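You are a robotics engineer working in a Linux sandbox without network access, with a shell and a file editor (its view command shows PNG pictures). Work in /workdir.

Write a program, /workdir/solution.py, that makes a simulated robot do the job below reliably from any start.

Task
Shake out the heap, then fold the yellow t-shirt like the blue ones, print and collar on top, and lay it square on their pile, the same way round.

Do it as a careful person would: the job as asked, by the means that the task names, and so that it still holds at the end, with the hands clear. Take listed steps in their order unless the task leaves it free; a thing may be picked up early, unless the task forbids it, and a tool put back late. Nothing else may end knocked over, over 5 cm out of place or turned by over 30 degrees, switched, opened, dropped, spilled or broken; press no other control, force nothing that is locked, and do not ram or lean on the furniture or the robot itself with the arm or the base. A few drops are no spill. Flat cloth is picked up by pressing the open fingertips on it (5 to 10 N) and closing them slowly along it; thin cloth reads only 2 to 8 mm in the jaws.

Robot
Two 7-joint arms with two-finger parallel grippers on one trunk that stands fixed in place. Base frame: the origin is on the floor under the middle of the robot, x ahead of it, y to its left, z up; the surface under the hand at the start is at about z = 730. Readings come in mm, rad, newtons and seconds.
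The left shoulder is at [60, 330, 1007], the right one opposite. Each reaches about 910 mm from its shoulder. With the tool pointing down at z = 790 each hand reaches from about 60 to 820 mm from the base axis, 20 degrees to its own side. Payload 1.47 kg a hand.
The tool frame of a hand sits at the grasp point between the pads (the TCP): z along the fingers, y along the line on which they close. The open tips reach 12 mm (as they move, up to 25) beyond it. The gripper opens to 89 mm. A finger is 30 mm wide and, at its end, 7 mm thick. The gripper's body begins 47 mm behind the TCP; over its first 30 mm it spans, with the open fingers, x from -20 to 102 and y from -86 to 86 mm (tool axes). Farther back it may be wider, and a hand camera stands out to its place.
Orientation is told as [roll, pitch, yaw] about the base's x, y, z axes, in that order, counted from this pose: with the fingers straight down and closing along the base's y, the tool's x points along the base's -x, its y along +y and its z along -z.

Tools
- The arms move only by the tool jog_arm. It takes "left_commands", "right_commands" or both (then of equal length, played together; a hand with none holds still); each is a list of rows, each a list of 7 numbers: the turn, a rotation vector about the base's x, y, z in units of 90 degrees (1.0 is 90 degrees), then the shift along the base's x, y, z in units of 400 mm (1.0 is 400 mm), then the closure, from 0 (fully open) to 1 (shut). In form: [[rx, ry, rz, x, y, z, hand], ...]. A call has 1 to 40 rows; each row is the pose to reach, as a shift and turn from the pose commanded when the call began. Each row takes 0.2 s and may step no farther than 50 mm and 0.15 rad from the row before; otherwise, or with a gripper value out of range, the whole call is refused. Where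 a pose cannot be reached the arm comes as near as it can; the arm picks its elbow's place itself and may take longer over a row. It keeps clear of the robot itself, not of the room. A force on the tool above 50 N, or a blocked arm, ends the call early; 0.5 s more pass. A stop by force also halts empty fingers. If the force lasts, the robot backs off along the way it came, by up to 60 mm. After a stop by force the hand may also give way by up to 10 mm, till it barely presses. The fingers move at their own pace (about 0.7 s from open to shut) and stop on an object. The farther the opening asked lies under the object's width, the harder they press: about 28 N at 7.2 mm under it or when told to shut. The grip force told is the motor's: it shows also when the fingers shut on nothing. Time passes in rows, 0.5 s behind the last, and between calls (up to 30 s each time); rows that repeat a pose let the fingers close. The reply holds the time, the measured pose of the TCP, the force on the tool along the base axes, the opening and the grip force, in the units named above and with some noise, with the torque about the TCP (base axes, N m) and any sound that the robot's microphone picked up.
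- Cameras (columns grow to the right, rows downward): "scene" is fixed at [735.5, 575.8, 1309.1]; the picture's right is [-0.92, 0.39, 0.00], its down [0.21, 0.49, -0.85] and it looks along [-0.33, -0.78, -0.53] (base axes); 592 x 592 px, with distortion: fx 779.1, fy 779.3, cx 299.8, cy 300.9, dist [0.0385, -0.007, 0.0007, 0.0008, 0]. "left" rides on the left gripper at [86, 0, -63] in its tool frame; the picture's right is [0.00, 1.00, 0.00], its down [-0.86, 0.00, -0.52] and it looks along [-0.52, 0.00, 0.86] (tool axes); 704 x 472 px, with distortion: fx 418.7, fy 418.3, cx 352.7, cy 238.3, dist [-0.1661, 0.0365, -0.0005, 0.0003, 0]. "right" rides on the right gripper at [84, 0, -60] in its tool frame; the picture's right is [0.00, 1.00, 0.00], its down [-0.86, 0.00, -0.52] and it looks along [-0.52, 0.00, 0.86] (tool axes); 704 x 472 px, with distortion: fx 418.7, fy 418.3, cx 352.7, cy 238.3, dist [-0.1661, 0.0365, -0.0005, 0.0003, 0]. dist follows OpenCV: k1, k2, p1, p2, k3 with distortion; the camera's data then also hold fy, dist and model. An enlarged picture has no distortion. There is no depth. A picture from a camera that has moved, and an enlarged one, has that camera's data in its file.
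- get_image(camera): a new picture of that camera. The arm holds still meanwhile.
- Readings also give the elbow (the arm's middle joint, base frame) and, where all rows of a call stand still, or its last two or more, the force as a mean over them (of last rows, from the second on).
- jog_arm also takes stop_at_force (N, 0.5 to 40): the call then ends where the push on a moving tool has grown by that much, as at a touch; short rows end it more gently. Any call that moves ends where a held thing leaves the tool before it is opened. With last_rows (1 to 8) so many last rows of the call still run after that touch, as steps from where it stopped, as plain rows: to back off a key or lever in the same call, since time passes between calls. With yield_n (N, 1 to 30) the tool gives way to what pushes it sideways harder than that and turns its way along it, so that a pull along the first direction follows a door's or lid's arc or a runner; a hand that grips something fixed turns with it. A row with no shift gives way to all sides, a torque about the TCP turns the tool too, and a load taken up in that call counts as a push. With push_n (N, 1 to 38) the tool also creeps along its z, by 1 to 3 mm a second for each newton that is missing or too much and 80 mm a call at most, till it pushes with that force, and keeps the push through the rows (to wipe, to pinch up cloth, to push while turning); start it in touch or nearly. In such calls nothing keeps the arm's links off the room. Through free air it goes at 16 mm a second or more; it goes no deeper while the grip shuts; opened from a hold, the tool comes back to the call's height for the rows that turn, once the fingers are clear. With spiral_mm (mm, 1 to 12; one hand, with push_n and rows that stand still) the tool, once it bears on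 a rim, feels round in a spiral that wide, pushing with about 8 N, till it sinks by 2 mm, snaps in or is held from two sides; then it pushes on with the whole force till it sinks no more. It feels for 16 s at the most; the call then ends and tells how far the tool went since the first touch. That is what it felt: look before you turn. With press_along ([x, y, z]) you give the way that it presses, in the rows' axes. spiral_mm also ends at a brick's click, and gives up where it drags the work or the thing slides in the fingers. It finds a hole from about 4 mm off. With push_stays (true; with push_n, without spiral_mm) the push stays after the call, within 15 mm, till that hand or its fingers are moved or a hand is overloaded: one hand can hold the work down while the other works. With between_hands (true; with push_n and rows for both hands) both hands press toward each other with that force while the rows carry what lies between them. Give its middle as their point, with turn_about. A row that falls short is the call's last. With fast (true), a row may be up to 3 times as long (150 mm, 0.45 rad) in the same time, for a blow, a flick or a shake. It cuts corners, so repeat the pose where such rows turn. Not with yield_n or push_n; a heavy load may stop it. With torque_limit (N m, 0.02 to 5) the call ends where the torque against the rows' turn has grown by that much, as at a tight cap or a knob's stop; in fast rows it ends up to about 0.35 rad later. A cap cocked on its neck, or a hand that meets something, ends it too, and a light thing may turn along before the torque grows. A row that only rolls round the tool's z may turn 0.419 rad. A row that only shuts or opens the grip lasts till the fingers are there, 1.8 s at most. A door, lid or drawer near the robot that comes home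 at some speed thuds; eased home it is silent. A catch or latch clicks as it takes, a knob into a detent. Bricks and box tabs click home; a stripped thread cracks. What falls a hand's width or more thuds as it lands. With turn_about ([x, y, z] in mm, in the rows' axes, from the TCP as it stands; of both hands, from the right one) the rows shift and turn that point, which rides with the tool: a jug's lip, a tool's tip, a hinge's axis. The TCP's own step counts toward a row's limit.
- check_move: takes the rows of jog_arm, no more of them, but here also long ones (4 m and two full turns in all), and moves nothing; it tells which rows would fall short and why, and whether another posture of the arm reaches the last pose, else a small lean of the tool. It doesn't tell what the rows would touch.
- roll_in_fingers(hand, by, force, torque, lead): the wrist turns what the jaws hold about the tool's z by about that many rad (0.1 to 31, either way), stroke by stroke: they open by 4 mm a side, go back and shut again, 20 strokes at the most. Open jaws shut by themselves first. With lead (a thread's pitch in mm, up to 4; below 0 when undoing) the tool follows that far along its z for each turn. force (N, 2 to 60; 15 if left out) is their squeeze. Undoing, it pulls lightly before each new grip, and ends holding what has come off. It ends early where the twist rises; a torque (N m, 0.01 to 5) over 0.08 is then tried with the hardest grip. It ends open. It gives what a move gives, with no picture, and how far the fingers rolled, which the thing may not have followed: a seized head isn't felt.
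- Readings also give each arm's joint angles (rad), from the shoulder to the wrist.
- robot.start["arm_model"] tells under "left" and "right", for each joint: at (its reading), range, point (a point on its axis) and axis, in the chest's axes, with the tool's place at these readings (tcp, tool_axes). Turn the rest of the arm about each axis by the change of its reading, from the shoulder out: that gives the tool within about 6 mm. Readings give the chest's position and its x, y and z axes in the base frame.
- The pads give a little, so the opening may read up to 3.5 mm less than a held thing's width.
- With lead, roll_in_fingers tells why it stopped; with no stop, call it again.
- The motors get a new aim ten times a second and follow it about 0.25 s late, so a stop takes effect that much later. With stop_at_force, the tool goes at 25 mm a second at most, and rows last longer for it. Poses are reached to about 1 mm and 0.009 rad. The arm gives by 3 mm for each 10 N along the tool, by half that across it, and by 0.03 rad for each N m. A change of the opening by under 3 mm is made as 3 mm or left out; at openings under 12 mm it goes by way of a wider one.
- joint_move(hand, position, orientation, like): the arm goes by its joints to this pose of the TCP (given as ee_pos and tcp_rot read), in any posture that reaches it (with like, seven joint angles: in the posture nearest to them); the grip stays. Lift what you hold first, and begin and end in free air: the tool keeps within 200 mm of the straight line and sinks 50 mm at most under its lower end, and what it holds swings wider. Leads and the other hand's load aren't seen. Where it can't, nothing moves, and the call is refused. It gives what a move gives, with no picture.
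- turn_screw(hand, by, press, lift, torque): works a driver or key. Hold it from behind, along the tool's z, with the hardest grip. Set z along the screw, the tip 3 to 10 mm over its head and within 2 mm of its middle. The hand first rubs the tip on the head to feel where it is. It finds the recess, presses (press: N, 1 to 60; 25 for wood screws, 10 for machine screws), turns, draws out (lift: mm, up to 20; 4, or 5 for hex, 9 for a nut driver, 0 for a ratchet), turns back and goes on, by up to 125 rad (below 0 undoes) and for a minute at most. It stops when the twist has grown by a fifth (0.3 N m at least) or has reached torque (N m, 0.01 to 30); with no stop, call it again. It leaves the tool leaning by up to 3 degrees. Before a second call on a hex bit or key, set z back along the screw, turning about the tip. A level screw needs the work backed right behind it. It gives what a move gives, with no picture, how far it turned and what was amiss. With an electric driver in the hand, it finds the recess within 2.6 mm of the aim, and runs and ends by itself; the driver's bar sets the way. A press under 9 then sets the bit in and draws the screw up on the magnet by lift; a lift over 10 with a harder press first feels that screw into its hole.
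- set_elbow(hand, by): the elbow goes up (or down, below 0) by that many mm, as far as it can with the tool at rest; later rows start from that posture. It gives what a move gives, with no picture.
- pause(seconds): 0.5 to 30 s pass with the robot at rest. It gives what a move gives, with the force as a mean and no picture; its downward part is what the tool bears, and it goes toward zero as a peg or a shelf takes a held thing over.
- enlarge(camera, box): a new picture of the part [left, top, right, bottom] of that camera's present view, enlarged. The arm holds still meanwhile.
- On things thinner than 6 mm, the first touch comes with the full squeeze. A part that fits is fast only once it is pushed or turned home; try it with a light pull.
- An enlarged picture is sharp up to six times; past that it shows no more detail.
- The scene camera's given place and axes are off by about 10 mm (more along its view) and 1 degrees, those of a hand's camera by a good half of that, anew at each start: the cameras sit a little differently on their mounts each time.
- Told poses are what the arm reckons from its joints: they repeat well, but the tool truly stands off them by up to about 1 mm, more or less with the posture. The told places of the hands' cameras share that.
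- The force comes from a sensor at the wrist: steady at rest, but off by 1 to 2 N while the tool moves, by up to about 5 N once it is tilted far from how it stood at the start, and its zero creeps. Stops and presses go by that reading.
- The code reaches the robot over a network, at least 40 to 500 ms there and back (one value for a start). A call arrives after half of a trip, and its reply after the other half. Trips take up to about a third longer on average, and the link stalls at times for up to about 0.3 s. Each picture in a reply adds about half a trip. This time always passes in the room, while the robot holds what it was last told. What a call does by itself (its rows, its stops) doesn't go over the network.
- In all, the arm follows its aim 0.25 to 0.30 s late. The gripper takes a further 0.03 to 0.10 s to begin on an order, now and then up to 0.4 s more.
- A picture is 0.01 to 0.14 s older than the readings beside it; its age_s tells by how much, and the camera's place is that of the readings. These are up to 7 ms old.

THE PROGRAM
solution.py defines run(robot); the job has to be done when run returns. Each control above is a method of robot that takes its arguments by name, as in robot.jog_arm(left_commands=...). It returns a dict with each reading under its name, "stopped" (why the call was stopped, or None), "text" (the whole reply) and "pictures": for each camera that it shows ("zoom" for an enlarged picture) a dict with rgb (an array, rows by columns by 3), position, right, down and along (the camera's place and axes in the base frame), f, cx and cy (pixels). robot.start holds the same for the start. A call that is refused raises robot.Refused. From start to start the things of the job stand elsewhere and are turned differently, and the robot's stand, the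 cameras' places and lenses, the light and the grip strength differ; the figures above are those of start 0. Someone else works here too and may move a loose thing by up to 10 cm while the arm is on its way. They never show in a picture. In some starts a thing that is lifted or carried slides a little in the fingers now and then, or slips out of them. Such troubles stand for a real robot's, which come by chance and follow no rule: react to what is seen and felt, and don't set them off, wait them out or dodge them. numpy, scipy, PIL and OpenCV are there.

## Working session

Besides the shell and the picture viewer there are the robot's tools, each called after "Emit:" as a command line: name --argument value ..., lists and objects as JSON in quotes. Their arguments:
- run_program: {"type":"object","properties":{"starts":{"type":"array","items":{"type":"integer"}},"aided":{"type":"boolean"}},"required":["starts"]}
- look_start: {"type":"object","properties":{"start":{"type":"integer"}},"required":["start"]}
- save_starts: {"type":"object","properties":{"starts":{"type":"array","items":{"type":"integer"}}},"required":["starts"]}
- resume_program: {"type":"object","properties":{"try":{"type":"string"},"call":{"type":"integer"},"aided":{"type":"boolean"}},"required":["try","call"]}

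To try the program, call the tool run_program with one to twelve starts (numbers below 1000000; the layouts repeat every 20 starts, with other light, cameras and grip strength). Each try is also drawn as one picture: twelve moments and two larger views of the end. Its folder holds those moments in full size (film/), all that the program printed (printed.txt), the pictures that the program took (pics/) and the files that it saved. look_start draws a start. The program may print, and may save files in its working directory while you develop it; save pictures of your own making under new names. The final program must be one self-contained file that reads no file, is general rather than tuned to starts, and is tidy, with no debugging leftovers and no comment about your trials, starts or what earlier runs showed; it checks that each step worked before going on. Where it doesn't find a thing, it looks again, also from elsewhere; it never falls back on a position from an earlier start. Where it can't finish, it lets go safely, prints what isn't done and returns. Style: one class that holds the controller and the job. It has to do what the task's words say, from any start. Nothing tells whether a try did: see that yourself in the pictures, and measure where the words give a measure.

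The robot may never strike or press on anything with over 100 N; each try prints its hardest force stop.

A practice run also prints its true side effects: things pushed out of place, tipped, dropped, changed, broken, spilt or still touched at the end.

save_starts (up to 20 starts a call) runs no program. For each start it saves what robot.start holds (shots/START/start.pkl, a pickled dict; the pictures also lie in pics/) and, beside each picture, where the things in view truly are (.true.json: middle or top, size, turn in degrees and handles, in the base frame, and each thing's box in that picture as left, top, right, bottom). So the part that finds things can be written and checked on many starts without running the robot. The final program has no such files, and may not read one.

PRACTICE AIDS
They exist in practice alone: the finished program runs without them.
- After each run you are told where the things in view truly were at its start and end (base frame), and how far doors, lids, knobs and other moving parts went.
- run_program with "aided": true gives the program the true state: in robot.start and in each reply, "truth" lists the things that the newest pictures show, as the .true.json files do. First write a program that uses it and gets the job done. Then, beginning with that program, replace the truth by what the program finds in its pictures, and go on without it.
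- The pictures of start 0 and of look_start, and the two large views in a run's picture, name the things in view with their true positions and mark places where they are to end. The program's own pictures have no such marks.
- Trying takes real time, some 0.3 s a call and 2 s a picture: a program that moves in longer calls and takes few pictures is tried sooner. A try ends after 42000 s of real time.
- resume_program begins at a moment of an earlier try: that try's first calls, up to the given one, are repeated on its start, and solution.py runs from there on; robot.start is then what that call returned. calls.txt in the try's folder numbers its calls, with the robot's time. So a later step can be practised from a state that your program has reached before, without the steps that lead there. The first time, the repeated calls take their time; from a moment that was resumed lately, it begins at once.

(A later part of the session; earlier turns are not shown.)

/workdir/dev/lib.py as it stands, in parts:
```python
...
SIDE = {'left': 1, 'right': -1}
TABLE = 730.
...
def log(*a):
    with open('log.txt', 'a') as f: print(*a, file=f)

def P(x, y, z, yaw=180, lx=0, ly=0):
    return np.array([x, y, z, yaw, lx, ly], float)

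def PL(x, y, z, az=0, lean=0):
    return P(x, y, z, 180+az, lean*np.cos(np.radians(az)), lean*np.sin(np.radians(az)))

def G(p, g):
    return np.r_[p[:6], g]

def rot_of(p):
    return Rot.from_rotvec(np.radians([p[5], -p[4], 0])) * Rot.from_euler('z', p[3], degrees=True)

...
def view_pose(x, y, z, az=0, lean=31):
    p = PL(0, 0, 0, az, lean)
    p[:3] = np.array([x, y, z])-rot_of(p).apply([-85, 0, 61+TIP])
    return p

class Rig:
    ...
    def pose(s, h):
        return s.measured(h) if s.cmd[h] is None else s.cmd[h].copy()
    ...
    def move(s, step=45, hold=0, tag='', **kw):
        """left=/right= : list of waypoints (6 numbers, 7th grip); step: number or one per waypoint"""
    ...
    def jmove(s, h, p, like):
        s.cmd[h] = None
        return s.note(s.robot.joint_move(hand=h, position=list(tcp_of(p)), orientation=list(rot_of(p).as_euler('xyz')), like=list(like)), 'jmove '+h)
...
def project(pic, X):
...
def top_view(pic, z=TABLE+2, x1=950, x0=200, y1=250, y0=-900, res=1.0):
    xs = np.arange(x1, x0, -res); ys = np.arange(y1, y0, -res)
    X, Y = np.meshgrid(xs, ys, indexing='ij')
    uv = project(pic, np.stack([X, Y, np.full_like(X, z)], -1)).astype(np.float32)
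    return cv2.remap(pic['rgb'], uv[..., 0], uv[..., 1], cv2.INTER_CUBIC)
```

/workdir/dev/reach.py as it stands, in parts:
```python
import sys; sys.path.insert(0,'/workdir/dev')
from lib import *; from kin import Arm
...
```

```bash
cd /workdir; ls runs/004_start0; cat runs/004_start0/log.txt | cut -c1-330; tail -qn2 runs/004*/log.txt | grep real | cut -c1-30
```

```text
calls.txt
film
film.png
log.txt
p_00_v0.pkl
p_01_v1.pkl
p_02_v2.pkl
p_03_v3.pkl
p_04_v4.pkl
p_05_v5.pkl
pics
printed.txt
solution.py
[3.9 real 8] jmove left L [ 399.5  330.  1049.6  180.1    0.3    0.1] w88.8 F[0.1, 0.1, 0.2] q[-0.  -0.5  0.   2.2  0.   1.4 -0. ]
[7.7 real 17] jmove right R [ 449.7 -250.4 1100.3  179.9    0.1    0.1] w88.8 F[-0.4, -0.2, 0.2] q[ 0.2 -0.3 -0.   1.9  0.   1.5  0.2]
[9.8 real 23] jog  n=5 right R [ 527.1 -202.5 1363.8  180.3   24.9   -0.1] w88.8 F[-0.2, -0.4, 0.6] q[ 0.3  0.3  0.1  0.5 -0.2  2.   0.3] right hand out of reach, approached as far as the arm can: row 4 (row 4: the arm is stretched; short by 13.0 mm and 0.017 rad)
   truth right centre [521.0, -155.0, 758.0] own [[490.0, -97.0, 732.0], [448.0, -178.0, 732.0], [449.0, -219.0, 731.0], [549.0, -66.0, 731.0]] neck [575.0, -241.0, 732.0] open 0.21 top 803.0 {}
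[12.2 real 29] jog  n=6 right R [ 507.6 -196.1 1112.6  244.8   12.9   28.1] w88.8 F[-0.3, 0.3, 0.3] q[ 0.3 -0.3 -0.2  2.   0.4  1.2 -1.2]
   truth right centre [521.0, -155.0, 758.0] own [[490.0, -97.0, 732.0], [448.0, -178.0, 732.0], [449.0, -219.0, 731.0], [549.0, -66.0, 731.0]] neck [575.0, -241.0, 732.0] open 0.21 top 803.0 {}
[14.4 real 35] jog  n=6 right R [ 531.  -430.  1282.4  179.7   31.1    0.1] w88.8 F[0.1, -0.5, 0.3] q[-0.  -0.3 -0.2  1.5  0.1  1.3 -0.2]
   truth right centre [521.0, -155.0, 758.0] own [[490.0, -97.0, 732.0], [448.0, -178.0, 732.0], [449.0, -219.0, 731.0], [549.0, -66.0, 731.0]] neck [575.0, -241.0, 732.0] open 0.21 top 803.0 {}
[16.6 real 41] jog  n=7 right R [ 491.9 -671.7 1111.4  104.8    8.   -29.8] w88.8 F[-0.4, 0.1, 0.1] q[-0.3 -0.1 -0.2  1.8 -0.5  1.   1. ]
   truth right centre [521.0, -155.0, 758.0] own [[490.0, -97.0, 732.0], [448.0, -178.0, 732.0], [449.0, -219.0, 731.0], [549.0, -66.0, 731.0]] neck [575.0, -241.0, 732.0] open 0.21 top 803.0 {}
[19.0 real 47] jog  n=7 right R [ 530.7 -619.6 1032.8  179.7   31.1   -0.1] w88.8 F[0.1, 0.0, 0.1] q[-0.2 -0.1 -0.4  2.1  0.4  0.8 -0.9]
   truth right centre [521.0, -155.0, 758.0] own [[490.0, -97.0, 732.0], [448.0, -178.0, 732.0], [449.0, -219.0, 731.0], [549.0, -66.0, 731.0]] neck [575.0, -241.0, 732.0] open 0.21 top 803.0 {}
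[20.9 real 52] jog  n=4 right R [ 463.6 -719.9 1195.7  199.7   14.1    5.2] w88.8 F[-0.1, -0.1, 0.5] q[-0.6  0.5 -0.5  0.8  0.5  1.9 -1.3]
   truth right centre [521.0, -155.0, 758.0] own [[490.0, -97.0, 732.0], [448.0, -178.0, 732.0], [449.0, -219.0, 731.0], [549.0, -66.0, 731.0]] neck [575.0, -241.0, 732.0] open 0.21 top 803.0 {}
[23.4 real 59] jog  n=6 right R [ 399.9 -419.4  749.3  179.8    0.1    0.1] w39.7 F[0.1, 0.6, 0.3] q[-0.1  0.  -0.2  2.7  0.   0.4 -0.3]
[25.2 real 63] jog  n=8 right R [ 400.  -419.6  730.3  179.7    0.1    0.1] w39.7 F[-0.7, -0.2, 1.1] q[-0.1  0.1 -0.2  2.7  0.1  0.4 -0.3] stopped in row 6 (right hand): the force on the tool changed by as much as was asked; the commanded pose now lies on the row's line, as far along as the tool got
[26.4 real 66] pause right R [ 400.  -419.7  730.3  179.7    0.1    0.1] w39.7 F[0.1, -0.3, 0.6] q[-0.1  0.1 -0.2  2.7  0.1  0.4 -0.3]
[27.6 real 69] jog  n=2 right R [ 399.8 -419.8  849.6  180.3    0.    -0.3] w39.7 F[-0.2, -0.3, 0.3] q[-0.1 -0.3 -0.2  2.6 -0.1  0.8 -0.2]
[29.3 real 73] jog  n=3 right R [ 400.1 -420.6  737.8  180.2   -0.2   -0.2] w88.8 F[0.0, 0.0, 0.4] q[-0.1  0.1 -0.2  2.7  0.   0.4 -0.3]
[31.2 real 77] jog  n=6 right R [ 399.6 -419.8  718.5  180.3    0.    -0.2] w88.8 F[-0.1, -0.2, 1.7] q[-0.1  0.1 -0.2  2.7  0.1  0.3 -0.3] stopped in row 6 (right hand): the force on the tool changed by as much as was asked; the commanded pose now lies on the row's line, as far along as the tool got
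[32.3 real 80] pause right R [ 399.5 -419.8  718.6  180.3    0.    -0.2] w88.8 F[0.0, -0.1, 0.8] q[-0.1  0.1 -0.2  2.7  0.1  0.3 -0.3]
[33.4 real 83] jog  n=2 right R [ 400.6 -420.   849.5  179.8    0.1   -0.1] w88.8 F[0.1, -0.2, 0.2] q[-0.1 -0.3 -0.2  2.6 -0.1  0.8 -0.2]
[35.1 real 87] jog  n=5 right R [ 754.5 -399.3  756.7  179.7   20.2    0.2] w40.0 F[0.6, -0.2, 2.0] q[-0.   0.8 -0.1  1.6  0.2  0.4 -0.2]
   off right [ 4.5  0.7  6.7 -0.3  0.2  0.2]
[36.7 real 91] jog  n=8 right R [ 750.7 -400.4  735.5  179.7   19.7    0. ] w40.0 F[-0.1, 0.0, 0.6] q[-0.   0.8 -0.1  1.6  0.2  0.4 -0.3] stopped in row 5 (right hand): the force on the tool changed by as much as was asked; the commanded pose now lies on the row's line, as far along as the tool got
[37.9 real 94] pause right R [ 750.7 -400.4  735.5  179.7   19.7    0. ] w40.0 F[-0.2, 0.0, 0.6] q[-0.1  0.8 -0.1  1.6  0.2  0.4 -0.3]
[39.7 real 98] jog  n=2 right R [ 749.3 -399.8  849.7  180.2   20.     0.2] w40.0 F[0.2, -0.1, 0.4] q[-0.   0.6 -0.1  1.6  0.2  0.6 -0.2]
[41.0 real 101] jog  n=3 right R [ 803.3 -400.8  756.7  180.2   40.7    0.1] w40.0 F[0.7, -0.9, 2.0] q[-0.2  0.9  0.2  1.7  0.3 -0.1 -0.4]
   off right [ 3.3 -0.8  6.7  0.2  0.7  0.1]
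[42.5 real 105] jog  n=8 right R [ 800.2 -400.1  740.   180.4   40.     0.3] w40.0 F[-0.1, -0.3, 1.2] q[-0.2  0.9  0.2  1.7  0.3 -0.1 -0.4] stopped in row 4 (right hand): the force on the tool changed by as much as was asked; the commanded pose now lies on the row's line, as far along as the tool got
[43.6 real 107] pause right R [ 800.2 -400.1  740.   180.2   40.     0.3] w40.0 F[0.0, -0.5, 0.6] q[-0.2  0.9  0.2  1.7  0.3 -0.1 -0.4]
[44.8 real 110] jog  n=2 right R [ 799.3 -399.8  850.8  179.8   40.3   -0.1] w40.0 F[0.0, -0.4, 0.6] q[-0.1  0.7  0.1  1.7  0.3  0.1 -0.4]
[47.2 real 116] jog  n=5 left right L [400.2  70.9 849.9 180.1   0.2   0.1] w39.7 F[0.0, 0.0, -0.3] q[ 0.2 -0.   0.5  2.3  0.   0.8  0.7] R [ 449.8 -449.3 1000.6  180.1    0.3   -0.1] w40.0 F[-0.1, -0.3, 0.7] q[-0.1 -0.2 -0.1  2.1 -0.   1.2 -0.3]
[48.3 real 118] jog  n=2 left L [400.1  70.1 745.9 180.    0.1   0.2] w39.7 F[0.1, -0.1, -0.4] q[ 0.2  0.3  0.4  2.4 -0.2  0.5  0.8]
[50.1 real 122] jog  n=7 left L [401.3  70.6 730.2 180.1   0.1   0.1] w39.7 F[-0.2, 0.2, 0.4] q[ 0.2  0.3  0.4  2.4 -0.3  0.5  0.8] stopped in row 5 (left hand): the force on the tool changed by as much as was asked; the commanded pose now lies on the row's line, as far along as the tool got
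[51.2 real 125] pause left L [400.3  71.  730.3 180.1   0.2   0.1] w39.7 F[0.1, 0.2, -0.1] q[ 0.2  0.3  0.4  2.4 -0.3  0.5  0.8]
[53.3 real 129] jog  n=3 left L [399.7  68.7 730.7 180.1   0.   -0.3] w39.7 F[-0.1, 0.3, -0.1] q[ 0.2  0.3  0.4  2.4 -0.2  0.5  0.8]
[54.5 real 132] jog  n=3 left L [399.8  68.6 730.4 180.1   0.   -0.3] w39.7 F[-0.4, 0.1, 1.9] q[ 0.2  0.3  0.4  2.4 -0.2  0.5  0.8]
[55.8 real 135] jog  n=3 left L [399.8  68.6 730.4 180.1   0.   -0.3] w39.7 F[0.0, -0.2, 2.2] q[ 0.2  0.3  0.4  2.4 -0.2  0.5  0.8]
[57.1 real 138] jog  n=3 left L [399.8  68.5 730.3 180.1   0.   -0.1] w40.0 F[-1.1, 0.4, 5.0] q[ 0.2  0.3  0.4  2.4 -0.2  0.5  0.8]
[58.3 real 141] jog  n=2 left L [399.3  69.3 900.2 180.2   0.1  -0.4] w39.7 F[0.0, 0.4, -0.4] q[ 0.2 -0.1  0.5  2.3  0.1  1.   0.6]
[60.4 real 145] jog  n=3 left right L [ 450.4   98.8 1248.8  180.    30.    -0.3] w39.7 F[-0.3, 0.3, 0.5] q[ 0.1 -0.4  0.4  1.7 -0.1  1.4  0.5] R [ 450.4 -401.1 1249.1  179.9   30.2   -0.3] w40.0 F[0.0, 0.1, 0.9] q[-0.1 -0.6 -0.1  1.9  0.   1.3 -0.2]
[63.2 real 152] jog  n=7 left right L [330.8  98.5 899.9 179.7  -0.1   0. ] w39.7 F[-0.2, 0.2, -0.1] q[ 0.2 -0.4  0.5  2.5  0.2  1.   0.5] R [ 329.8 -401.   898.8  180.1    0.3   -0.1] w40.0 F[-0.2, -0.1, 0.7] q[-0.2 -0.6 -0.1  2.7 -0.1  1.  -0.2]
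[66.0 real 158] jog  n=6 left right L [ 399.6  328.1 1049.5  179.7   -0.1    0. ] w39.7 F[-0.1, 0.1, -0.1] q[ 0.  -0.5  0.   2.2  0.   1.4 -0. ] R [ 499.2   50.3 1380.9  220.1   38.7   32. ] w40.0 F[-0.3, 0.0, 0.3] q[ 0.3 -0.1  0.4  1.3  0.   1.1 -0. ]
[68.5 real 163] jog  n=5 right R [ 501.1 -497.8 1380.6  160.1   47.2  -17.5] w40.0 F[0.2, -0.4, 0.7] q[-0.2 -0.4 -0.1  1.6 -0.1  1.1  0.1]
[70.6 real 168] jog  n=3 right R [ 450.  -400.7 1001.9  179.9    0.4   -0.1] w40.0 F[0.3, -0.5, 0.2] q[-0.1 -0.3 -0.1  2.2 -0.   1.3 -0.2]
[72.8 real 173] jog sep250 n=4 left right L [500.4 -26.3 901.3 179.7  -0.1  -0.1] w39.7 F[-0.2, 0.6, -0.2] q[ 0.3  0.4  0.4  1.7 -0.2  1.1  0.8] R [ 499.9 -275.   901.   179.9    0.4   -0.1] w40.0 F[0.1, 0.2, 0.3] q[ 0.1 -0.   0.1  2.2  0.   1.   0.1]
[74.7 real 177] jog sep190 n=1 left right L [500.4 -55.9 899.7 179.7  -0.1  -0.1] w39.7 F[-0.2, 0.4, -0.1] q[ 0.4  0.5  0.4  1.6 -0.2  1.1  0.8] R [ 500.2 -244.7  900.9  179.9    0.4   -0.1] w40.0 F[0.0, -0.4, 0.2] q[ 0.1 -0.   0.1  2.2 -0.   1.   0.2]
[75.7 real 180] jog sep150 n=1 left right L [499.9 -75.6 899.4 179.7  -0.1   0. ] w39.7 F[0.0, 0.1, 0.0] q[ 0.4  0.5  0.4  1.5 -0.2  1.2  0.9] R [ 499.7 -224.9  901.   180.1    0.4   -0.1] w40.0 F[-0.1, -0.1, 0.4] q[ 0.1 -0.   0.1  2.2 -0.   1.   0.2]
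[76.6 real 182] jog sep120 n=1 left right L [502.9 -82.7 898.8 179.8  -0.   -0.7] w37.6 F[-2.6, 15.7, 1.8] q[ 0.4  0.5  0.4  1.5 -0.2  1.1  0.9] R [ 501.  -218.9  899.7  179.1    0.1    0.6] w37.6 F[2.6, -15.5, -0.8] q[ 0.1 -0.   0.1  2.2  0.   1.   0.3]
[78.3 real 186] jog  n=1 left right L [499.7  -1.6 899.9 179.7  -0.1  -0.1] w39.7 F[0.0, 0.4, 0.0] q[ 0.3  0.3  0.4  1.8 -0.1  1.1  0.7] R [ 499.8 -299.6  901.   180.1    0.4   -0.1] w40.0 F[-0.2, -0.1, 0.2] q[ 0.  -0.1  0.   2.2  0.   1.   0.1]
[80.2 real 191] jog sep250 n=6 left right L [499.5 -27.  900.  270.    0.1  -0.3] w39.7 F[-0.1, 0.5, -0.2] q[ 0.5  0.4  0.2  1.7 -0.1  1.1  2.3] R [ 500.1 -274.5  899.9   89.9   -0.1   -0.4] w40.0 F[-0.1, -0.3, 0.0] q[ 0.  -0.   0.1  2.2 -0.   1.   1.7]
[81.0 real 195] jog sep190 n=1 left right L [500.6 -56.  900.4 269.8   0.1  -0.2] w39.7 F[0.3, 0.4, -0.5] q[ 0.6  0.4  0.2  1.6 -0.1  1.1  2.3] R [ 499.6 -244.8  900.    90.1   -0.1   -0.4] w40.0 F[-0.2, -0.3, 0.4] q[ 0.1 -0.   0.1  2.2 -0.   1.   1.8]
[82.7 real 199] jog sep150 n=1 left right L [499.3 -75.8 900.2 269.8   0.1  -0.2] w39.7 F[-0.2, 0.4, -0.2] q[ 0.6  0.5  0.2  1.5 -0.1  1.1  2.4] R [ 500.  -225.   900.1   90.1   -0.1   -0.3] w40.0 F[0.2, -0.2, 0.2] q[ 0.1 -0.   0.2  2.2 -0.   1.   1.8]
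[83.7 real 202] jog sep120 n=1 left right L [499.5 -91.4 899.9 269.8   0.1  -0.2] w39.7 F[-0.2, 0.1, -0.3] q[ 0.6  0.5  0.2  1.5 -0.1  1.2  2.4] R [ 500.  -209.8  900.2   90.1   -0.1   -0.4] w40.0 F[-0.2, -0.9, 0.5] q[ 0.1  0.   0.2  2.2 -0.   1.   1.8]
   truth scene centre [521.0, -155.0, 758.0] own [[490.0, -97.0, 732.0], [448.0, -178.0, 732.0], [449.0, -219.0, 731.0], [549.0, -66.0, 731.0]] neck [575.0, -241.0, 732.0] open 0.21 top 803.0 {}
[83.7 real 202] jog sep120 n=1
[88.8 real 217] jog sep120 n=1
[90.9 real 223] jog sep120 n=1
[77.6 real 195] jog sep120 n=1
[84.0 real 205] jog sep120 n=1
[88.3 real 225] jog sep120 n=1
[82.1 real 197] jog sep120 n=1
[89.7 real 225] jog sep120 n=1
[89.6 real 226] jog sep120 n=1
[88.5 real 220] jog sep120 n=1
[94.0 real 240] jog sep120 n=1
[97.8 real 256] jog sep120 n=1
```

```bash
cd /workdir; cat > dev/pv.py <<'EOF'
import sys; sys.path.insert(0,'/workdir/dev')
from lib import *
import glob
def load(f): return pickle.load(open(f,'rb'))
def sheet(ims,cols,name,scale=1.0):
    h=max(i.shape[0] for i in ims); w=max(i.shape[1] for i in ims)
    ims=[np.pad(i if i.ndim==3 else np.dstack([i]*3),((0,h-i.shape[0]),(0,w-i.shape[1]),(0,0))) for i in ims]
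    ims+= [np.zeros_like(ims[0])]*(-len(ims)%cols)
    im=np.vstack([np.hstack(ims[r:r+cols]) for r in range(0,len(ims),cols)])
    if scale!=1: im=cv2.resize(im,None,fx=scale,fy=scale,interpolation=cv2.INTER_AREA)
    cv2.imwrite(f'/workdir/v/{name}.png',im[:,:,::-1])
def label(im,t):
    im=np.ascontiguousarray(im); cv2.putText(im,str(t),(5,22),0,0.7,(255,0,0),2); return im
def runs(n): return sorted(glob.glob(f'/workdir/runs/{n:03d}_start*'),key=lambda s:int(s.split('start')[-1]))
def sid(d): return int(d.split('start')[-1])
EOF
python3 -c "
import sys; sys.path.insert(0,'dev')
from pv import *
ims=[]
for d in runs(4):
    p=load(d+'/p_02_v2.pkl')
    ims.append(label(top_view(p,x1=1000,x0=200,y1=250,y0=-1000,res=2.5),sid(d)))
    T=load(d+'/p_04_v4.pkl')['truth']
    print(sid(d),[(t['name'][:8],t['centre'],t.get('yaw'),t.get('size')) for t in T if not t['name'].startswith('yellow')])
sheet(ims,3,'a')
"
```

```text
0 [('folded b', [478.0, -712.0, 772.0], -75.0, [189.0, 229.0, 21.0]), ('folded b', [488.0, -699.0, 750.0], -77.0, [189.0, 229.0, 21.0]), ('shirt bo', [482.0, -706.0, 735.0], -76.0, [220.0, 260.0, 10.0])]
1 [('folded b', [520.0, -748.0, 772.0], -67.0, [189.0, 229.0, 21.0]), ('folded b', [528.0, -741.0, 750.0], -69.0, [189.0, 229.0, 21.0]), ('shirt bo', [523.0, -741.0, 735.0], -68.0, [220.0, 260.0, 10.0])]
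2 [('folded b', [505.0, -743.0, 772.0], -93.0, [189.0, 229.0, 21.0]), ('folded b', [515.0, -743.0, 750.0], -95.0, [189.0, 229.0, 21.0]), ('shirt bo', [511.0, -739.0, 735.0], -94.0, [220.0, 260.0, 10.0])]
3 [('folded b', [486.0, -712.0, 772.0], -107.0, [189.0, 229.0, 21.0]), ('folded b', [495.0, -710.0, 750.0], -110.0, [189.0, 229.0, 21.0]), ('shirt bo', [492.0, -709.0, 735.0], -109.0, [220.0, 260.0, 10.0])]
4 [('folded b', [527.0, -725.0, 772.0], -69.0, [189.0, 229.0, 21.0]), ('folded b', [535.0, -717.0, 750.0], -71.0, [189.0, 229.0, 21.0]), ('shirt bo', [530.0, -719.0, 735.0], -70.0, [220.0, 260.0, 10.0])]
6 [('folded b', [511.0, -769.0, 772.0], -94.0, [189.0, 229.0, 21.0]), ('folded b', [521.0, -770.0, 750.0], -96.0, [189.0, 229.0, 21.0]), ('shirt bo', [516.0, -765.0, 735.0], -95.0, [220.0, 260.0, 10.0])]
7 [('folded b', [510.0, -735.0, 772.0], -98.0, [189.0, 229.0, 21.0]), ('folded b', [520.0, -738.0, 750.0], -101.0, [189.0, 229.0, 21.0]), ('shirt bo', [516.0, -731.0, 735.0], -99.0, [220.0, 260.0, 10.0])]
9 [('folded b', [498.0, -854.0, 772.0], -87.0, [189.0, 229.0, 21.0]), ('folded b', [510.0, -848.0, 750.0], -89.0, [189.0, 229.0, 21.0]), ('shirt bo', [503.0, -849.0, 735.0], -88.0, [220.0, 260.0, 10.0])]
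12 [('folded b', [449.0, -740.0, 772.0], -82.0, [189.0, 229.0, 21.0]), ('folded b', [461.0, -729.0, 750.0], -84.0, [189.0, 229.0, 21.0]), ('shirt bo', [454.0, -734.0, 735.0], -83.0, [220.0, 260.0, 10.0])]
15 [('folded b', [458.0, -753.0, 772.0], -104.0, [189.0, 229.0, 21.0]), ('folded b', [468.0, -753.0, 750.0], -106.0, [189.0, 229.0, 21.0]), ('shirt bo', [464.0, -749.0, 735.0], -105.0, [220.0, 260.0, 10.0])]
17 [('folded b', [526.0, -775.0, 772.0], -90.0, [189.0, 229.0, 21.0]), ('folded b', [536.0, -772.0, 750.0], -93.0, [189.0, 229.0, 21.0]), ('shirt bo', [531.0, -770.0, 735.0], -92.0, [220.0, 260.0, 10.0])]
18 [('folded b', [491.0, -825.0, 772.0], -79.0, [189.0, 229.0, 21.0]), ('folded b', [502.0, -813.0, 750.0], -82.0, [189.0, 229.0, 21.0]), ('shirt bo', [495.0, -819.0, 735.0], -80.0, [220.0, 260.0, 10.0])]
```

View /workdir/v/a.png

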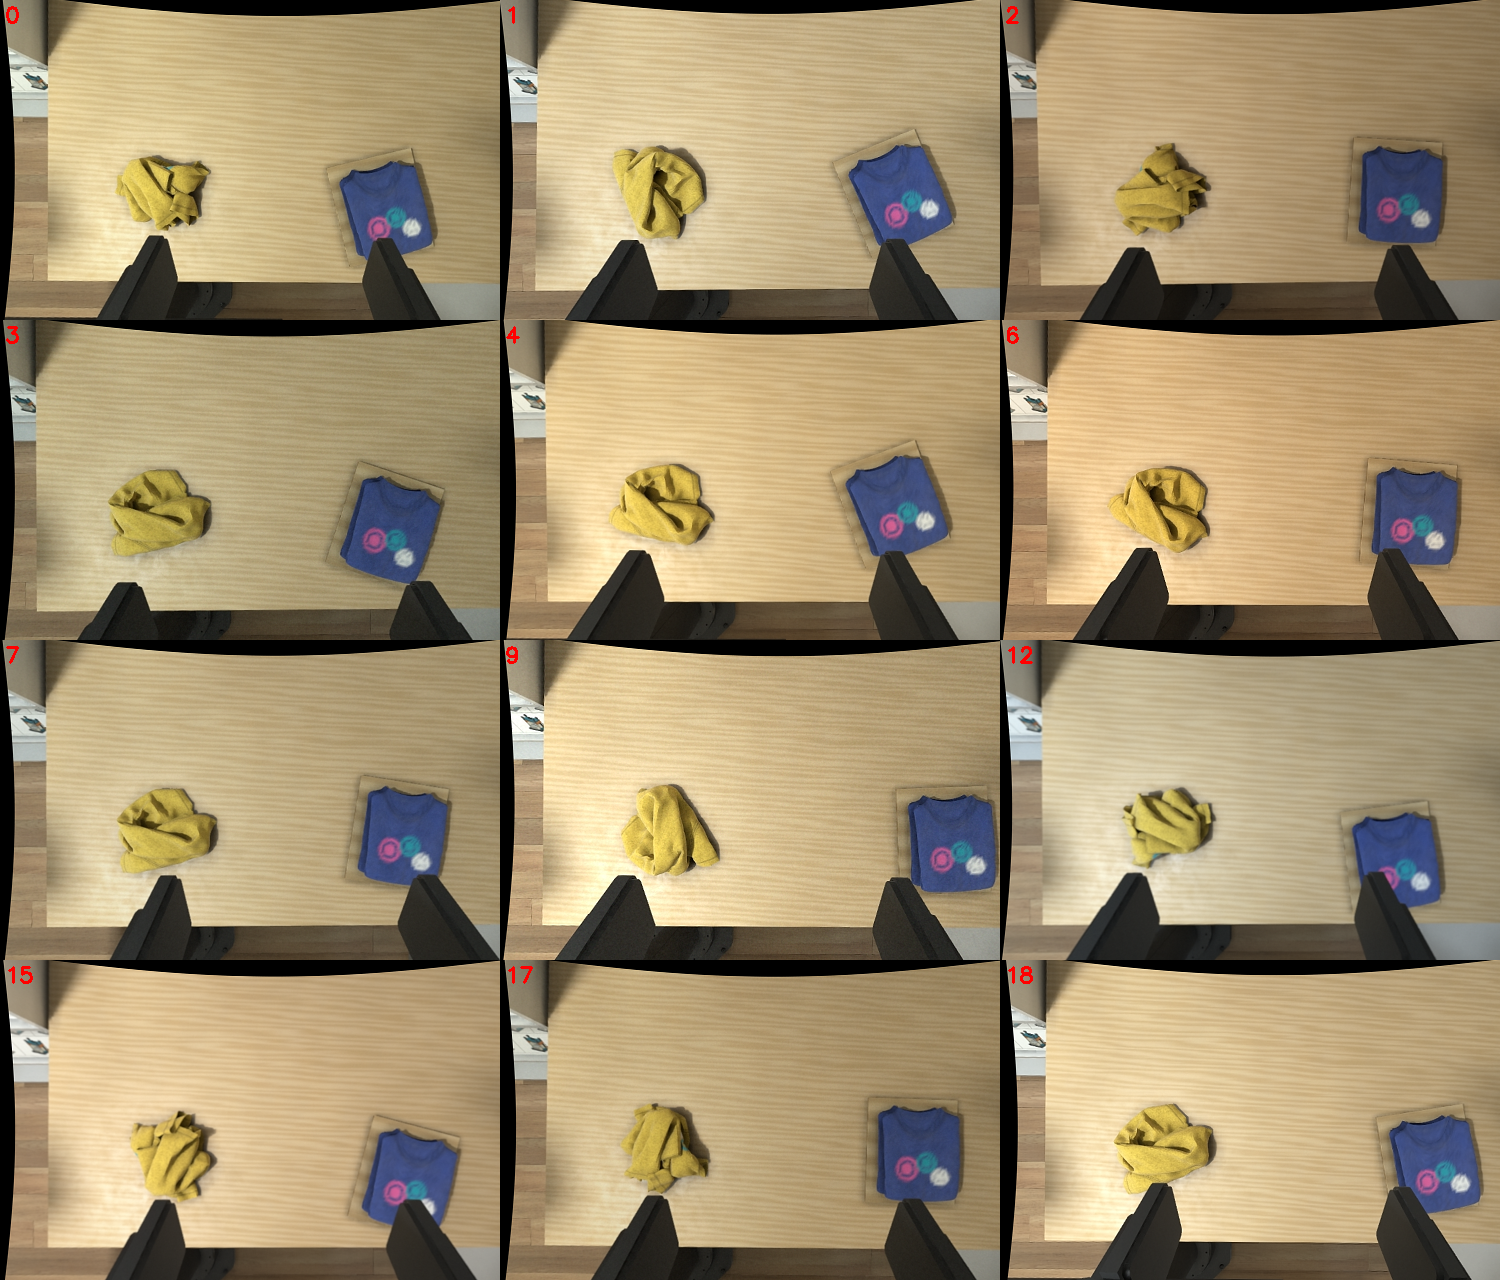

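```bash
cd /workdir; cat > dev/vis.py <<'EOF'

def remount(pic, mount):
    A = np.array([pic['right'], pic['down'], pic['along']], float).T
    B = A@Rot.from_rotvec(mount[3:]).as_matrix()
    return {**pic, 'position': np.asarray(pic['position'])+A@mount[:3], 'right': B[:, 0], 'down': B[:, 1], 'along': B[:, 2]}

def sight(pic, uv):
    K = np.array([[pic['f'], 0, pic['cx']], [0, pic.get('fy', pic['f']), pic['cy']], [0, 0, 1]])
    n = cv2.undistortPointsIter(np.asarray(uv, float).reshape(-1, 1, 2), K, np.asarray(pic.get('dist', [0]*5), float), None, None, (3, 30, 1e-9)).reshape(-1, 2)
    return np.c_[n, np.ones(len(n))]

def to_plane(pic, n, z):
    d = n@np.array([pic['right'], pic['down'], pic['along']])
    return pic['position']+d*((z-pic['position'][2])/d[:, 2])[:, None]

def calibrate(pics, table=TABLE):
    res, x1, y1 = 1.5, 900, 100
    sift = cv2.SIFT_create(contrastThreshold=0.015, edgeThreshold=8)
    feats = []
    for pic in pics:
        top = top_view(pic, table+30, x1, 300, y1, -1050, res)
        ok = (ndi.minimum_filter(cv2.blur(top.max(2), (5, 5)), 1) > 45).astype(np.uint8)
        kp, de = sift.detectAndCompute(cv2.cvtColor(top, cv2.COLOR_RGB2GRAY), ok)
        cr = np.array([k.pt for k in kp])
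        X = np.c_[x1-cr[:, 1]*res, y1-cr[:, 0]*res, np.full(len(cr), table+30)]
        feats.append((X, sight(pic, project(pic, X)), de))
    pairs = []
    for i in range(len(pics)):
        for j in range(i):
            (Xa, na, da), (Xb, nb, db) = feats[i], feats[j]
            near = (np.linalg.norm(Xa[:, None]-Xb[None], axis=2) < 70).astype(np.uint8)
            m = [(k[0].queryIdx, k[0].trainIdx) for k in cv2.BFMatcher().knnMatch(da, db, 2, mask=near) if len(k) == 2 and k[0].distance < min(0.65*k[1].distance, 220)]
            if len(m) > 3:
                m = np.array(m); pairs.append((i, j, na[m[:, 0]], nb[m[:, 1]]))
    def gaps(mount):
        cams = [remount(p, mount) for p in pics]; out = []
        for i, j, na, nb in pairs:
            a, b = (n@np.array([c['right'], c['down'], c['along']]) for n, c in ((na, cams[i]), (nb, cams[j])))
            c = np.cross(a, b)
            out.append(c@(cams[i]['position']-cams[j]['position'])/np.linalg.norm(c, axis=1))
        return np.concatenate(out)
    unit = np.array([5, 5, 5, .01, .01, .01])
    x = np.zeros(6)
    for scale in (6, 2, 0.8):
        x = least_squares(lambda x: np.r_[gaps(x*unit), 0.7*x], x, loss='cauchy', f_scale=scale).x
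    e = np.abs(gaps(x*unit))
    return x*unit, len(e), np.median(e)
EOF
cat >> dev/pv.py <<'EOF'
exec(open('/workdir/dev/vis.py').read())
EOF
python3 -c "
import sys; sys.path.insert(0,'dev')
from pv import *
ims=[]
for d in runs(4):
    ps=[load(f) for f in sorted(glob.glob(d+'/p_*.pkl'))]
    t=time.process_time(); m,n,e=calibrate(ps); t=time.process_time()-t
    m2,_,_=calibrate([ps[i] for i in (1,2,3,4)])
    print(sid(d),m[:3],np.degrees(m[3:]).round(2).tolist(),n,round(e,2),round(t,1),'|',m2[:3],np.degrees(m2[3:]).round(2).tolist())
    b=[t for t in ps[4]['truth'] if t['name']=='shirt board'][0]
    c=np.array(b['centre'][:2]);a=np.radians(b['yaw']);R=np.array([[np.cos(a),-np.sin(a)],[np.sin(a),np.cos(a)]])
    C=c+np.array([[110,130],[110,-130],[-110,-130],[-110,130]])@R.T
    if len(ims)<12:
      for k in (2,3):
        im=top_view(remount(ps[k],m),740,c[0]+180,c[0]-180,c[1]+180,c[1]-180,1.0)
        for q in C: cv2.circle(im,(int(round(c[1]+180-q[1])),int(round(c[0]+180-q[0]))),3,(255,0,0),1)
        ims.append(label(im,sid(d)))
sheet(ims,4,'a')
"
```

```text
0 [ -0.5  -4.4 -17.9] [-0.49, 0.26, -0.51] 1519 0.62 2.5 | [ 0.2 -4.9 -0.2] [-0.53, 0.23, -0.45]
1 [ 1.9  0.7 -1.1] [0.71, 0.74, 0.01] 1603 0.67 3.8 | [ 2.1 -0.2 -1. ] [0.64, 0.67, -0.08]
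2 [ 0.9 -4.5  3.4] [-0.87, 0.5, 0.5] 852 0.4 0.9 | [ 1.  -4.5 -0. ] [-0.89, 0.46, 0.46]
3 [-1.6 -5.  11. ] [-0.02, 0.43, 0.24] 1040 0.64 4.1 | [-1.  -4.8  0. ] [-0.03, 0.32, 0.17]
4 [ 3.4  1.5 -2.7] [-0.63, -0.4, 0.13] 1672 0.56 1.6 | [4.4 0.9 0.9] [-0.68, -0.5, 0.16]
6 [ 3.2  3.1 -6.8] [0.31, -0.41, -0.0] 1552 0.6 3.1 | [ 2.8  3.8 -0.2] [0.37, -0.31, 0.09]
7 [-10.1   0.3  -2.6] [-0.02, 0.17, 0.21] 1395 0.61 2.2 | [-9.9 -0.3 -0.1] [-0.05, 0.17, 0.28]
9 [3.6 2.3 1.9] [0.29, -0.26, -0.14] 1077 0.95 8.4 | [4.4 4.1 0.5] [0.41, -0.28, 0.02]
12 [ 6.   1.3 -9. ] [-0.05, 0.25, 0.14] 576 0.4 0.7 | [6.9 1.4 0. ] [-0.07, 0.13, 0.17]
15 [-5.4 -0.7 -6.2] [0.35, -0.02, 0.13] 751 0.43 0.8 | [-5.2 -1.9  0.1] [0.26, -0.11, 0.03]
17 [-4.   1.3 -1.9] [0.45, -0.09, -0.45] 992 0.59 1.8 | [-4.   0.3 -0.3] [0.38, -0.14, -0.53]
18 [-2.9  3.9 -6.7] [-0.2, 0.37, -0.53] 1360 0.46 1.3 | [-3.5  4.1  0.3] [-0.19, 0.36, -0.68]
```

View /workdir/v/a.png

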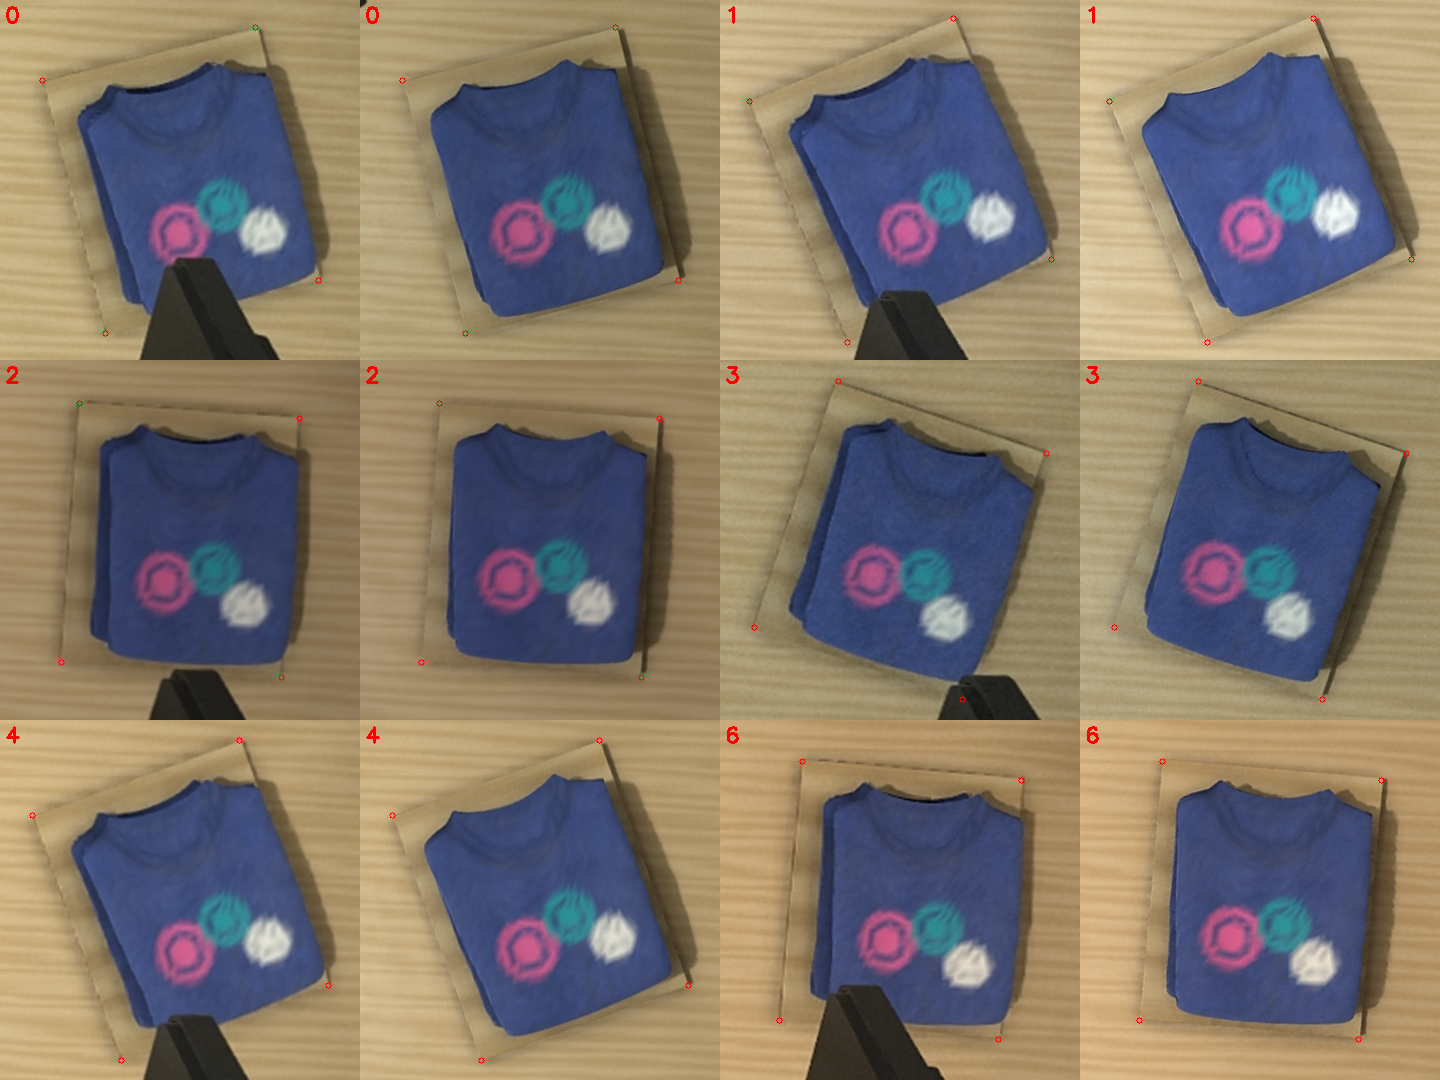

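```bash
cd /workdir; python3 - <<'EOF'
s=open('dev/vis.py').read()
s=s.replace("""    e = np.abs(gaps(x*unit))
    return x*unit, len(e), np.median(e)
""","""    e = np.abs(gaps(x*unit))
    mount = x*unit
    cams = [remount(p, mount) for p in pics]; hs = []
    for i, j, na, nb in pairs:
        d0 = (to_plane(cams[i], na, table)-to_plane(cams[j], nb, table))[:, :2]
        d1 = (to_plane(cams[i], na, table+1)-to_plane(cams[j], nb, table+1))[:, :2]-d0
        h = -(d0*d1).sum(1)/(d1*d1).sum(1)
        hs += list(h[(np.linalg.norm(d0+h[:, None]*d1, axis=1) < 2) & (np.abs(h) < 16)])
    if len(hs) > 20:
        mount[2] += np.median(hs)
    return mount, len(e), np.median(e), len(hs)

RES = 1.5
X1, X0, Y1, Y0 = 950, 230, 200, -720

def to_xy(cr):
    cr = np.asarray(cr, float)
    return np.stack([X1-cr[..., 1]*RES, Y1-cr[..., 0]*RES], -1)

def to_cr(xy):
    xy = np.asarray(xy, float)
    return np.stack([(Y1-xy[..., 1])/RES, (X1-xy[..., 0])/RES], -1)

def disc(r):
    r = int(round(r))
    return cv2.getStructuringElement(cv2.MORPH_ELLIPSE, (2*r+1, 2*r+1))

def segment(top):
    f = cv2.GaussianBlur(top.astype(np.float32), (0, 0), 0.7)+1
    R, Gr, B = f[..., 0], f[..., 1], f[..., 2]
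    sat = 1-B/np.minimum(R, Gr)
    lit = f.max(2) > 30
    wood = np.median(f[f.max(2) > 80], axis=0)
    base = 1-wood[2]/min(wood[:2])
    core = lit & (sat > base+0.27) & (Gr > 0.65*R)
    if core.sum() < 300: return None
    yellow = lit & (sat > (base+np.median(sat[core]))/2) & (Gr > 0.6*R)
    teal = lit & (Gr/R > 1.35*wood[1]/wood[0]) & (B < 1.15*Gr)
    pink = lit & (Gr/R < 0.72*wood[1]/wood[0]) & (B/Gr > 1.25*wood[2]/wood[1])
    m = cv2.morphologyEx(yellow.astype(np.uint8), cv2.MORPH_OPEN, disc(1))
    near = cv2.dilate(m, disc(14)) > 0
    teal &= near; pink &= near
    m = cv2.morphologyEx(((m > 0) | teal | pink).astype(np.uint8), cv2.MORPH_CLOSE, disc(2))
    n, lab, st, _ = cv2.connectedComponentsWithStats(m)
    m = ndi.binary_fill_holes(lab == 1+np.argmax(st[1:, 4]))
    return {'top': top, 'mask': m, 'teal': teal & m, 'pink': pink & m,
            'pts': to_xy(np.argwhere(m)[:, ::-1]),
            'edge': to_xy(max(cv2.findContours(m.astype(np.uint8), cv2.RETR_EXTERNAL, cv2.CHAIN_APPROX_NONE)[0], key=len)[:, 0])}

def unit(v):
    return np.asarray(v, float)/max(np.linalg.norm(v), 1e-9)

def tip_hold(S, tip, r=30):
    d = np.linalg.norm(S['pts']-tip, axis=1)
    out = unit(tip-S['pts'][d < 70].mean(0))
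    return S['pts'][d < r].mean(0), np.degrees(np.arctan2(out[1], out[0]))

def sharpness(S, r=45):
    k = disc(r/RES).astype(np.float32)
    fill = cv2.filter2D(S['mask'].astype(np.float32), -1, k/k.sum())
    cr = np.round(to_cr(S['edge'])).astype(int)
    return fill[cr[:, 1], cr[:, 0]]

def stretch_of(h, p):
    d = rot_of(p).apply([0, 0, -1])
    v = p[:3]-271*d-[60, 330*SIDE[h], 1007]
    par = v@d
    return np.hypot(np.linalg.norm(v-par*d)-76, par)

def wrap(a):
    return (a+180) % 360-180

def pinch_pose(h, xy, out, z=TABLE):
    radial = np.degrees(np.arctan2(xy[1]-330*SIDE[h], xy[0]-60))
    best = None
    for off in range(-180, 180, 10):
        az = radial+wrap(out+off-radial)
        if abs(az-radial) > 140: continue
        for lean in range(0, 50, 5):
            p = PL(xy[0], xy[1], z+15*np.sin(np.radians(lean)), az, lean)
            if stretch_of(h, p) < 618:
                cost = min(abs(off), 180-abs(off))+1.5*lean+(25 if abs(off) > 90 else 0)
                if best is None or cost < best[0]: best = (cost, p)
                break
    if best is None: return None
    p = best[1]
    p[:2] += 0.5*15*unit(p[4:6])*(np.linalg.norm(p[4:6]) > 0)
    return p
""")
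open('dev/vis.py','w').write(s)
EOF
python3 -c "
import sys; sys.path.insert(0,'dev')
from pv import *
ims=[]
for d in runs(4):
    ps=[load(f) for f in sorted(glob.glob(d+'/p_*.pkl'))]
    m,n,e,k=calibrate([ps[i] for i in (1,2,3,4)])
    print(sid(d),m[:3],n,k)
    t=time.process_time()
    top=top_view(remount(ps[0],m),TABLE+5,X1,X0,Y1,Y0,RES); S=segment(top)
    tip=S['edge'][np.argmin(sharpness(S))]; q,out=tip_hold(S,tip)
    im=top.copy()
    for e in to_cr(S['edge']).round().astype(int): im[e[1],e[0]]=(255,0,0)
    cv2.circle(im,tuple(to_cr(q).round().astype(int).tolist()),4,(0,0,255),2)
    for i,c in enumerate(ps[0]['truth'][0]['own_corners']): cv2.putText(im,'HHSS'[i],tuple((to_cr(c[:2])+[-4,4]).round().astype(int).tolist()),0,.4,(255,255,255),1)
    ims.append(label(im[170:400,120:360],sid(d)))
print(time.process_time()-t, pinch_pose('right',q,out))
sheet(ims,4,'a',1.5)
"
cat > dev/e3.py <<'EOF'

CENTRES = {(521,-155):0,(538,-153):1,(515,-162):2,(516,-151):3,(523,-148):4,(509,-159):5,(528,-148):6,(515,-151):7,(516,-171):8,(515,-178):9,(542,-161):10,(533,-172):12,(533,-150):13,(532,-181):14,(518,-173):15,(531,-174):16,(531,-156):17,(513,-153):18,(539,-154):19}
PARK = P(400, 380, 1050, 250)
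WATCH = P(480, 420, 1080, 270, 0, -59)
OVER = view_pose(480, -200, 1450, 0, 31)

class Job(Rig):
    def setup(s):
        s.jmove('left', P(400, 380, 1050, 250), [0, -0.3, 0, 2.0, 0, 1.3, 1.2])
        s.jmove('right', P(450, -250, 1100), [0.2, -0.3, 0, 2.0, 0, 1.3, 0.2])
        ps = []
        for i, v in enumerate([view_pose(520, -170, 1230, 65, 31), view_pose(500, -430, 1400, 0, 31), view_pose(500, -700, 1230, -75, 31), view_pose(500, -620, 1150, 0, 31)]):
            s.move(right=v, step=100, hold=1); ps.append(s.pic('right', f'v{i}'))
        s.mount, *q = calibrate(ps); log('mount', s.mount[:3], np.degrees(s.mount[3:]), q)
    def look(s, name, zoom=True):
        l, r = s.pose('left'), s.pose('right')
        l[2] = max(l[2], 880); r[2] = max(r[2], 880)
        s.move(left=[l, G(PARK, 0)], right=[r, G(OVER, 0)], step=140, hold=2, tag='look')
        p = s.pic('right', name)
        S = segment(top_view(remount(p, s.mount), TABLE+5, X1, X0, Y1, Y0, RES))
        log('area', S['mask'].sum()*RES**2)
        if zoom:
            uv = project(remount(p, s.mount), np.c_[S['edge'], np.full(len(S['edge']), TABLE)])
            box = np.clip(np.r_[uv.min(0)-10, uv.max(0)+10], 0, [703, 471, 703, 471]).astype(int).tolist()
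            z = s.robot.enlarge(camera='right', box=box)['pictures']['zoom']
            pickle.dump({**z, 'mount': s.mount}, open(f'z_{s.npic-1:02d}_{name}.pkl', 'wb'))
        return S
    def pinch(s, holds, width):
        ps = {h: pinch_pose(h, *holds[h]) for h in holds}
        log('pinch', holds, ps)
        g = 1-width/89
        up = lambda p, dz: p+[0, 0, dz, 0, 0, 0]
        extra = {'left': [WATCH]*3} if 'left' not in ps else {}
        s.move(**{h: [G(up(p, 130), g), up(p, 45), up(p, 45)] for h, p in ps.items()}, **extra, step=120, tag='above')
        s.move(**{h: [up(p, 8), up(p, -0.5), up(p, -0.5)] for h, p in ps.items()}, step=20, tag='down')
        s.move(**{h: [G(up(p, -0.5), g+(1-g)*k/4) for k in (1, 2, 3, 4, 4)]+[up(p, 30), up(p, 110)] for h, p in ps.items()}, tag='close')
        return ps
    def one(s, S, tip, width):
        ps = s.pinch({'right': tip_hold(S, tip)}, width)
        H = lambda x, y, z: PL(x, y, z, 20, 50)
        s.move(right=[H(560, -150, 1390)]+[H(560, -150+a*65, 1360+a*40) for a in (1, 1, -1, -1, 1, 1, -1, -1, 1)]+[H(660, 130, 1390)], step=[100]+[149]*9+[100], tag='shake')
        s.pic('left', 'hang')
        s.move(right=[H(630, 70, 1320), P(400, -490, 748, 110), G(P(400, -490, 748, 110), .45), P(400, -490, 748, 110), P(400, -490, 748, 110)], step=65, tag='lay')
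    def two(s, S, a, b, width, depth, fling, most=120):
        ha, hb = tip_hold(S, a), tip_hold(S, b)
        if ha[0][1] < hb[0][1]: ha, hb = hb, ha
        d = np.linalg.norm(ha[0]-hb[0])
        ps = s.pinch({'left': ha, 'right': hb}, width)
        line = np.degrees(np.arctan2(*(ha[0]-hb[0])[::-1]))
        yaw = {h: np.clip(ps[h][3]+90-line, *((190, 290) if h == 'left' else (70, 170))) for h in ps}
        def both(way, d): return {h: [np.r_[P(w[0], -195+SIDE[h]*d/2, w[1], yaw[h], w[2], 0), w[3:]] for w in way] for h in ps}
        top = TABLE+depth+50
        s.move(**both([(500, top, 30)], d), step=90, tag='lift')
        s.move(**both([(500, top, 30)], d+most), step=10, stop_at_force=4, tag='stretch')
        d = s.pose('left')[1]-s.pose('right')[1]-8
        log('span', d)
        s.move(**both([(500+a*60, top+a*35, 30) for a in (1, 1, -1, -1, 1, 1, -1, -1)], d), step=149, tag='shake')
        s.pic('scene', 'hang')
        end = [(345, 748, 0), (345, 748, 0, .45), (345, 748, 0), (345, 748, 0)]
        if fling:
            s.move(**both([(400, top, 25), (400, top, 25), (800, top+20, 55), (720, top-200, 40), (560, 830, 15)]+end, d), step=[100, 100, 149, 149, 149, 65, 65, 65, 65], tag='fling')
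        else:
            s.move(**both([(820, top, 58), (780, top-110, 50)]+end, d), step=[90]+[65]*5, tag='lay')
        return np.array([345, -195+d/2]), np.array([345, -195-d/2])

def nearest(S, q):
    return S['edge'][np.argmin(np.linalg.norm(S['edge']-q[:2], axis=1))]

def run(robot):
    g = Job(robot)
    g.setup()
    S = g.look('heap')
    k = CENTRES[min(CENTRES, key=lambda c: np.hypot(c[0]-g.T['centre'][0], c[1]-g.T['centre'][1]))]
    width = (32, 46)[k % 2]; fling = (k//2) % 2
    log('layout', k, 'width', width, 'fling', fling)
    tip = S['edge'][np.argmin(sharpness(S))]
    first = min(np.linalg.norm(np.array(c[:2])-tip) for c in g.T['own_corners']) < 45
    g.one(S, tip, width); S = g.look('a1')
    if not first:
        g.one(S, S['edge'][np.argmax(np.linalg.norm(S['edge']-[400, -490], axis=1))], width); S = g.look('a2')
    E = S['edge'][::3]; D = np.linalg.norm(E[:, None]-E[None], axis=2); i, j = np.unravel_index(D.argmax(), D.shape)
    a, b = g.two(S, E[i], E[j], width, 400, fling); S = g.look('a3')
    far = S['edge'][np.argmax(S['edge'][:, 0])]
    end = max((a, b), key=lambda q: np.linalg.norm(q-far))
    end = S['edge'][np.argmax(np.linalg.norm(S['edge']-far, axis=1)-2*np.maximum(np.linalg.norm(S['edge']-end, axis=1)-60, 0))]
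    g.two(S, far, end, width, 460, fling); S = g.look('a4')
    g.two(S, nearest(S, np.array(g.T['own_corners'][0])), nearest(S, np.array(g.T['own_corners'][1])), width, 480, fling, 200); S = g.look('a5')
EOF
cat > dev/mk.sh <<'EOF'
#!/bin/bash
cd /workdir; cat dev/lib.py dev/vis.py "$@" > solution.py; python3 -m py_compile solution.py && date
EOF
dev/mk.sh dev/e3.py
```

```text
0 [  0.2  -4.9 -12.1] 472 94
1 [ 2.1 -0.2  1.2] 528 224
2 [ 1.  -4.5  2.4] 268 77
3 [-1.  -4.8  9.8] 335 67
4 [4.4 0.9 0.2] 508 214
6 [ 2.8  3.8 -4.8] 532 257
7 [-9.9 -0.3  0.5] 447 206
9 [4.4 4.1 4.2] 367 126
12 [ 6.9  1.4 -5.6] 142 74
15 [-5.2 -1.9 -4.3] 210 101
17 [-4.   0.3 -1.1] 318 128
18 [-3.5  4.1 -6.8] 397 155
0.07993249000000091 [421.4 -80.9 730.  322.5  -0.    0. ]
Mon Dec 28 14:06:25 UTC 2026
```

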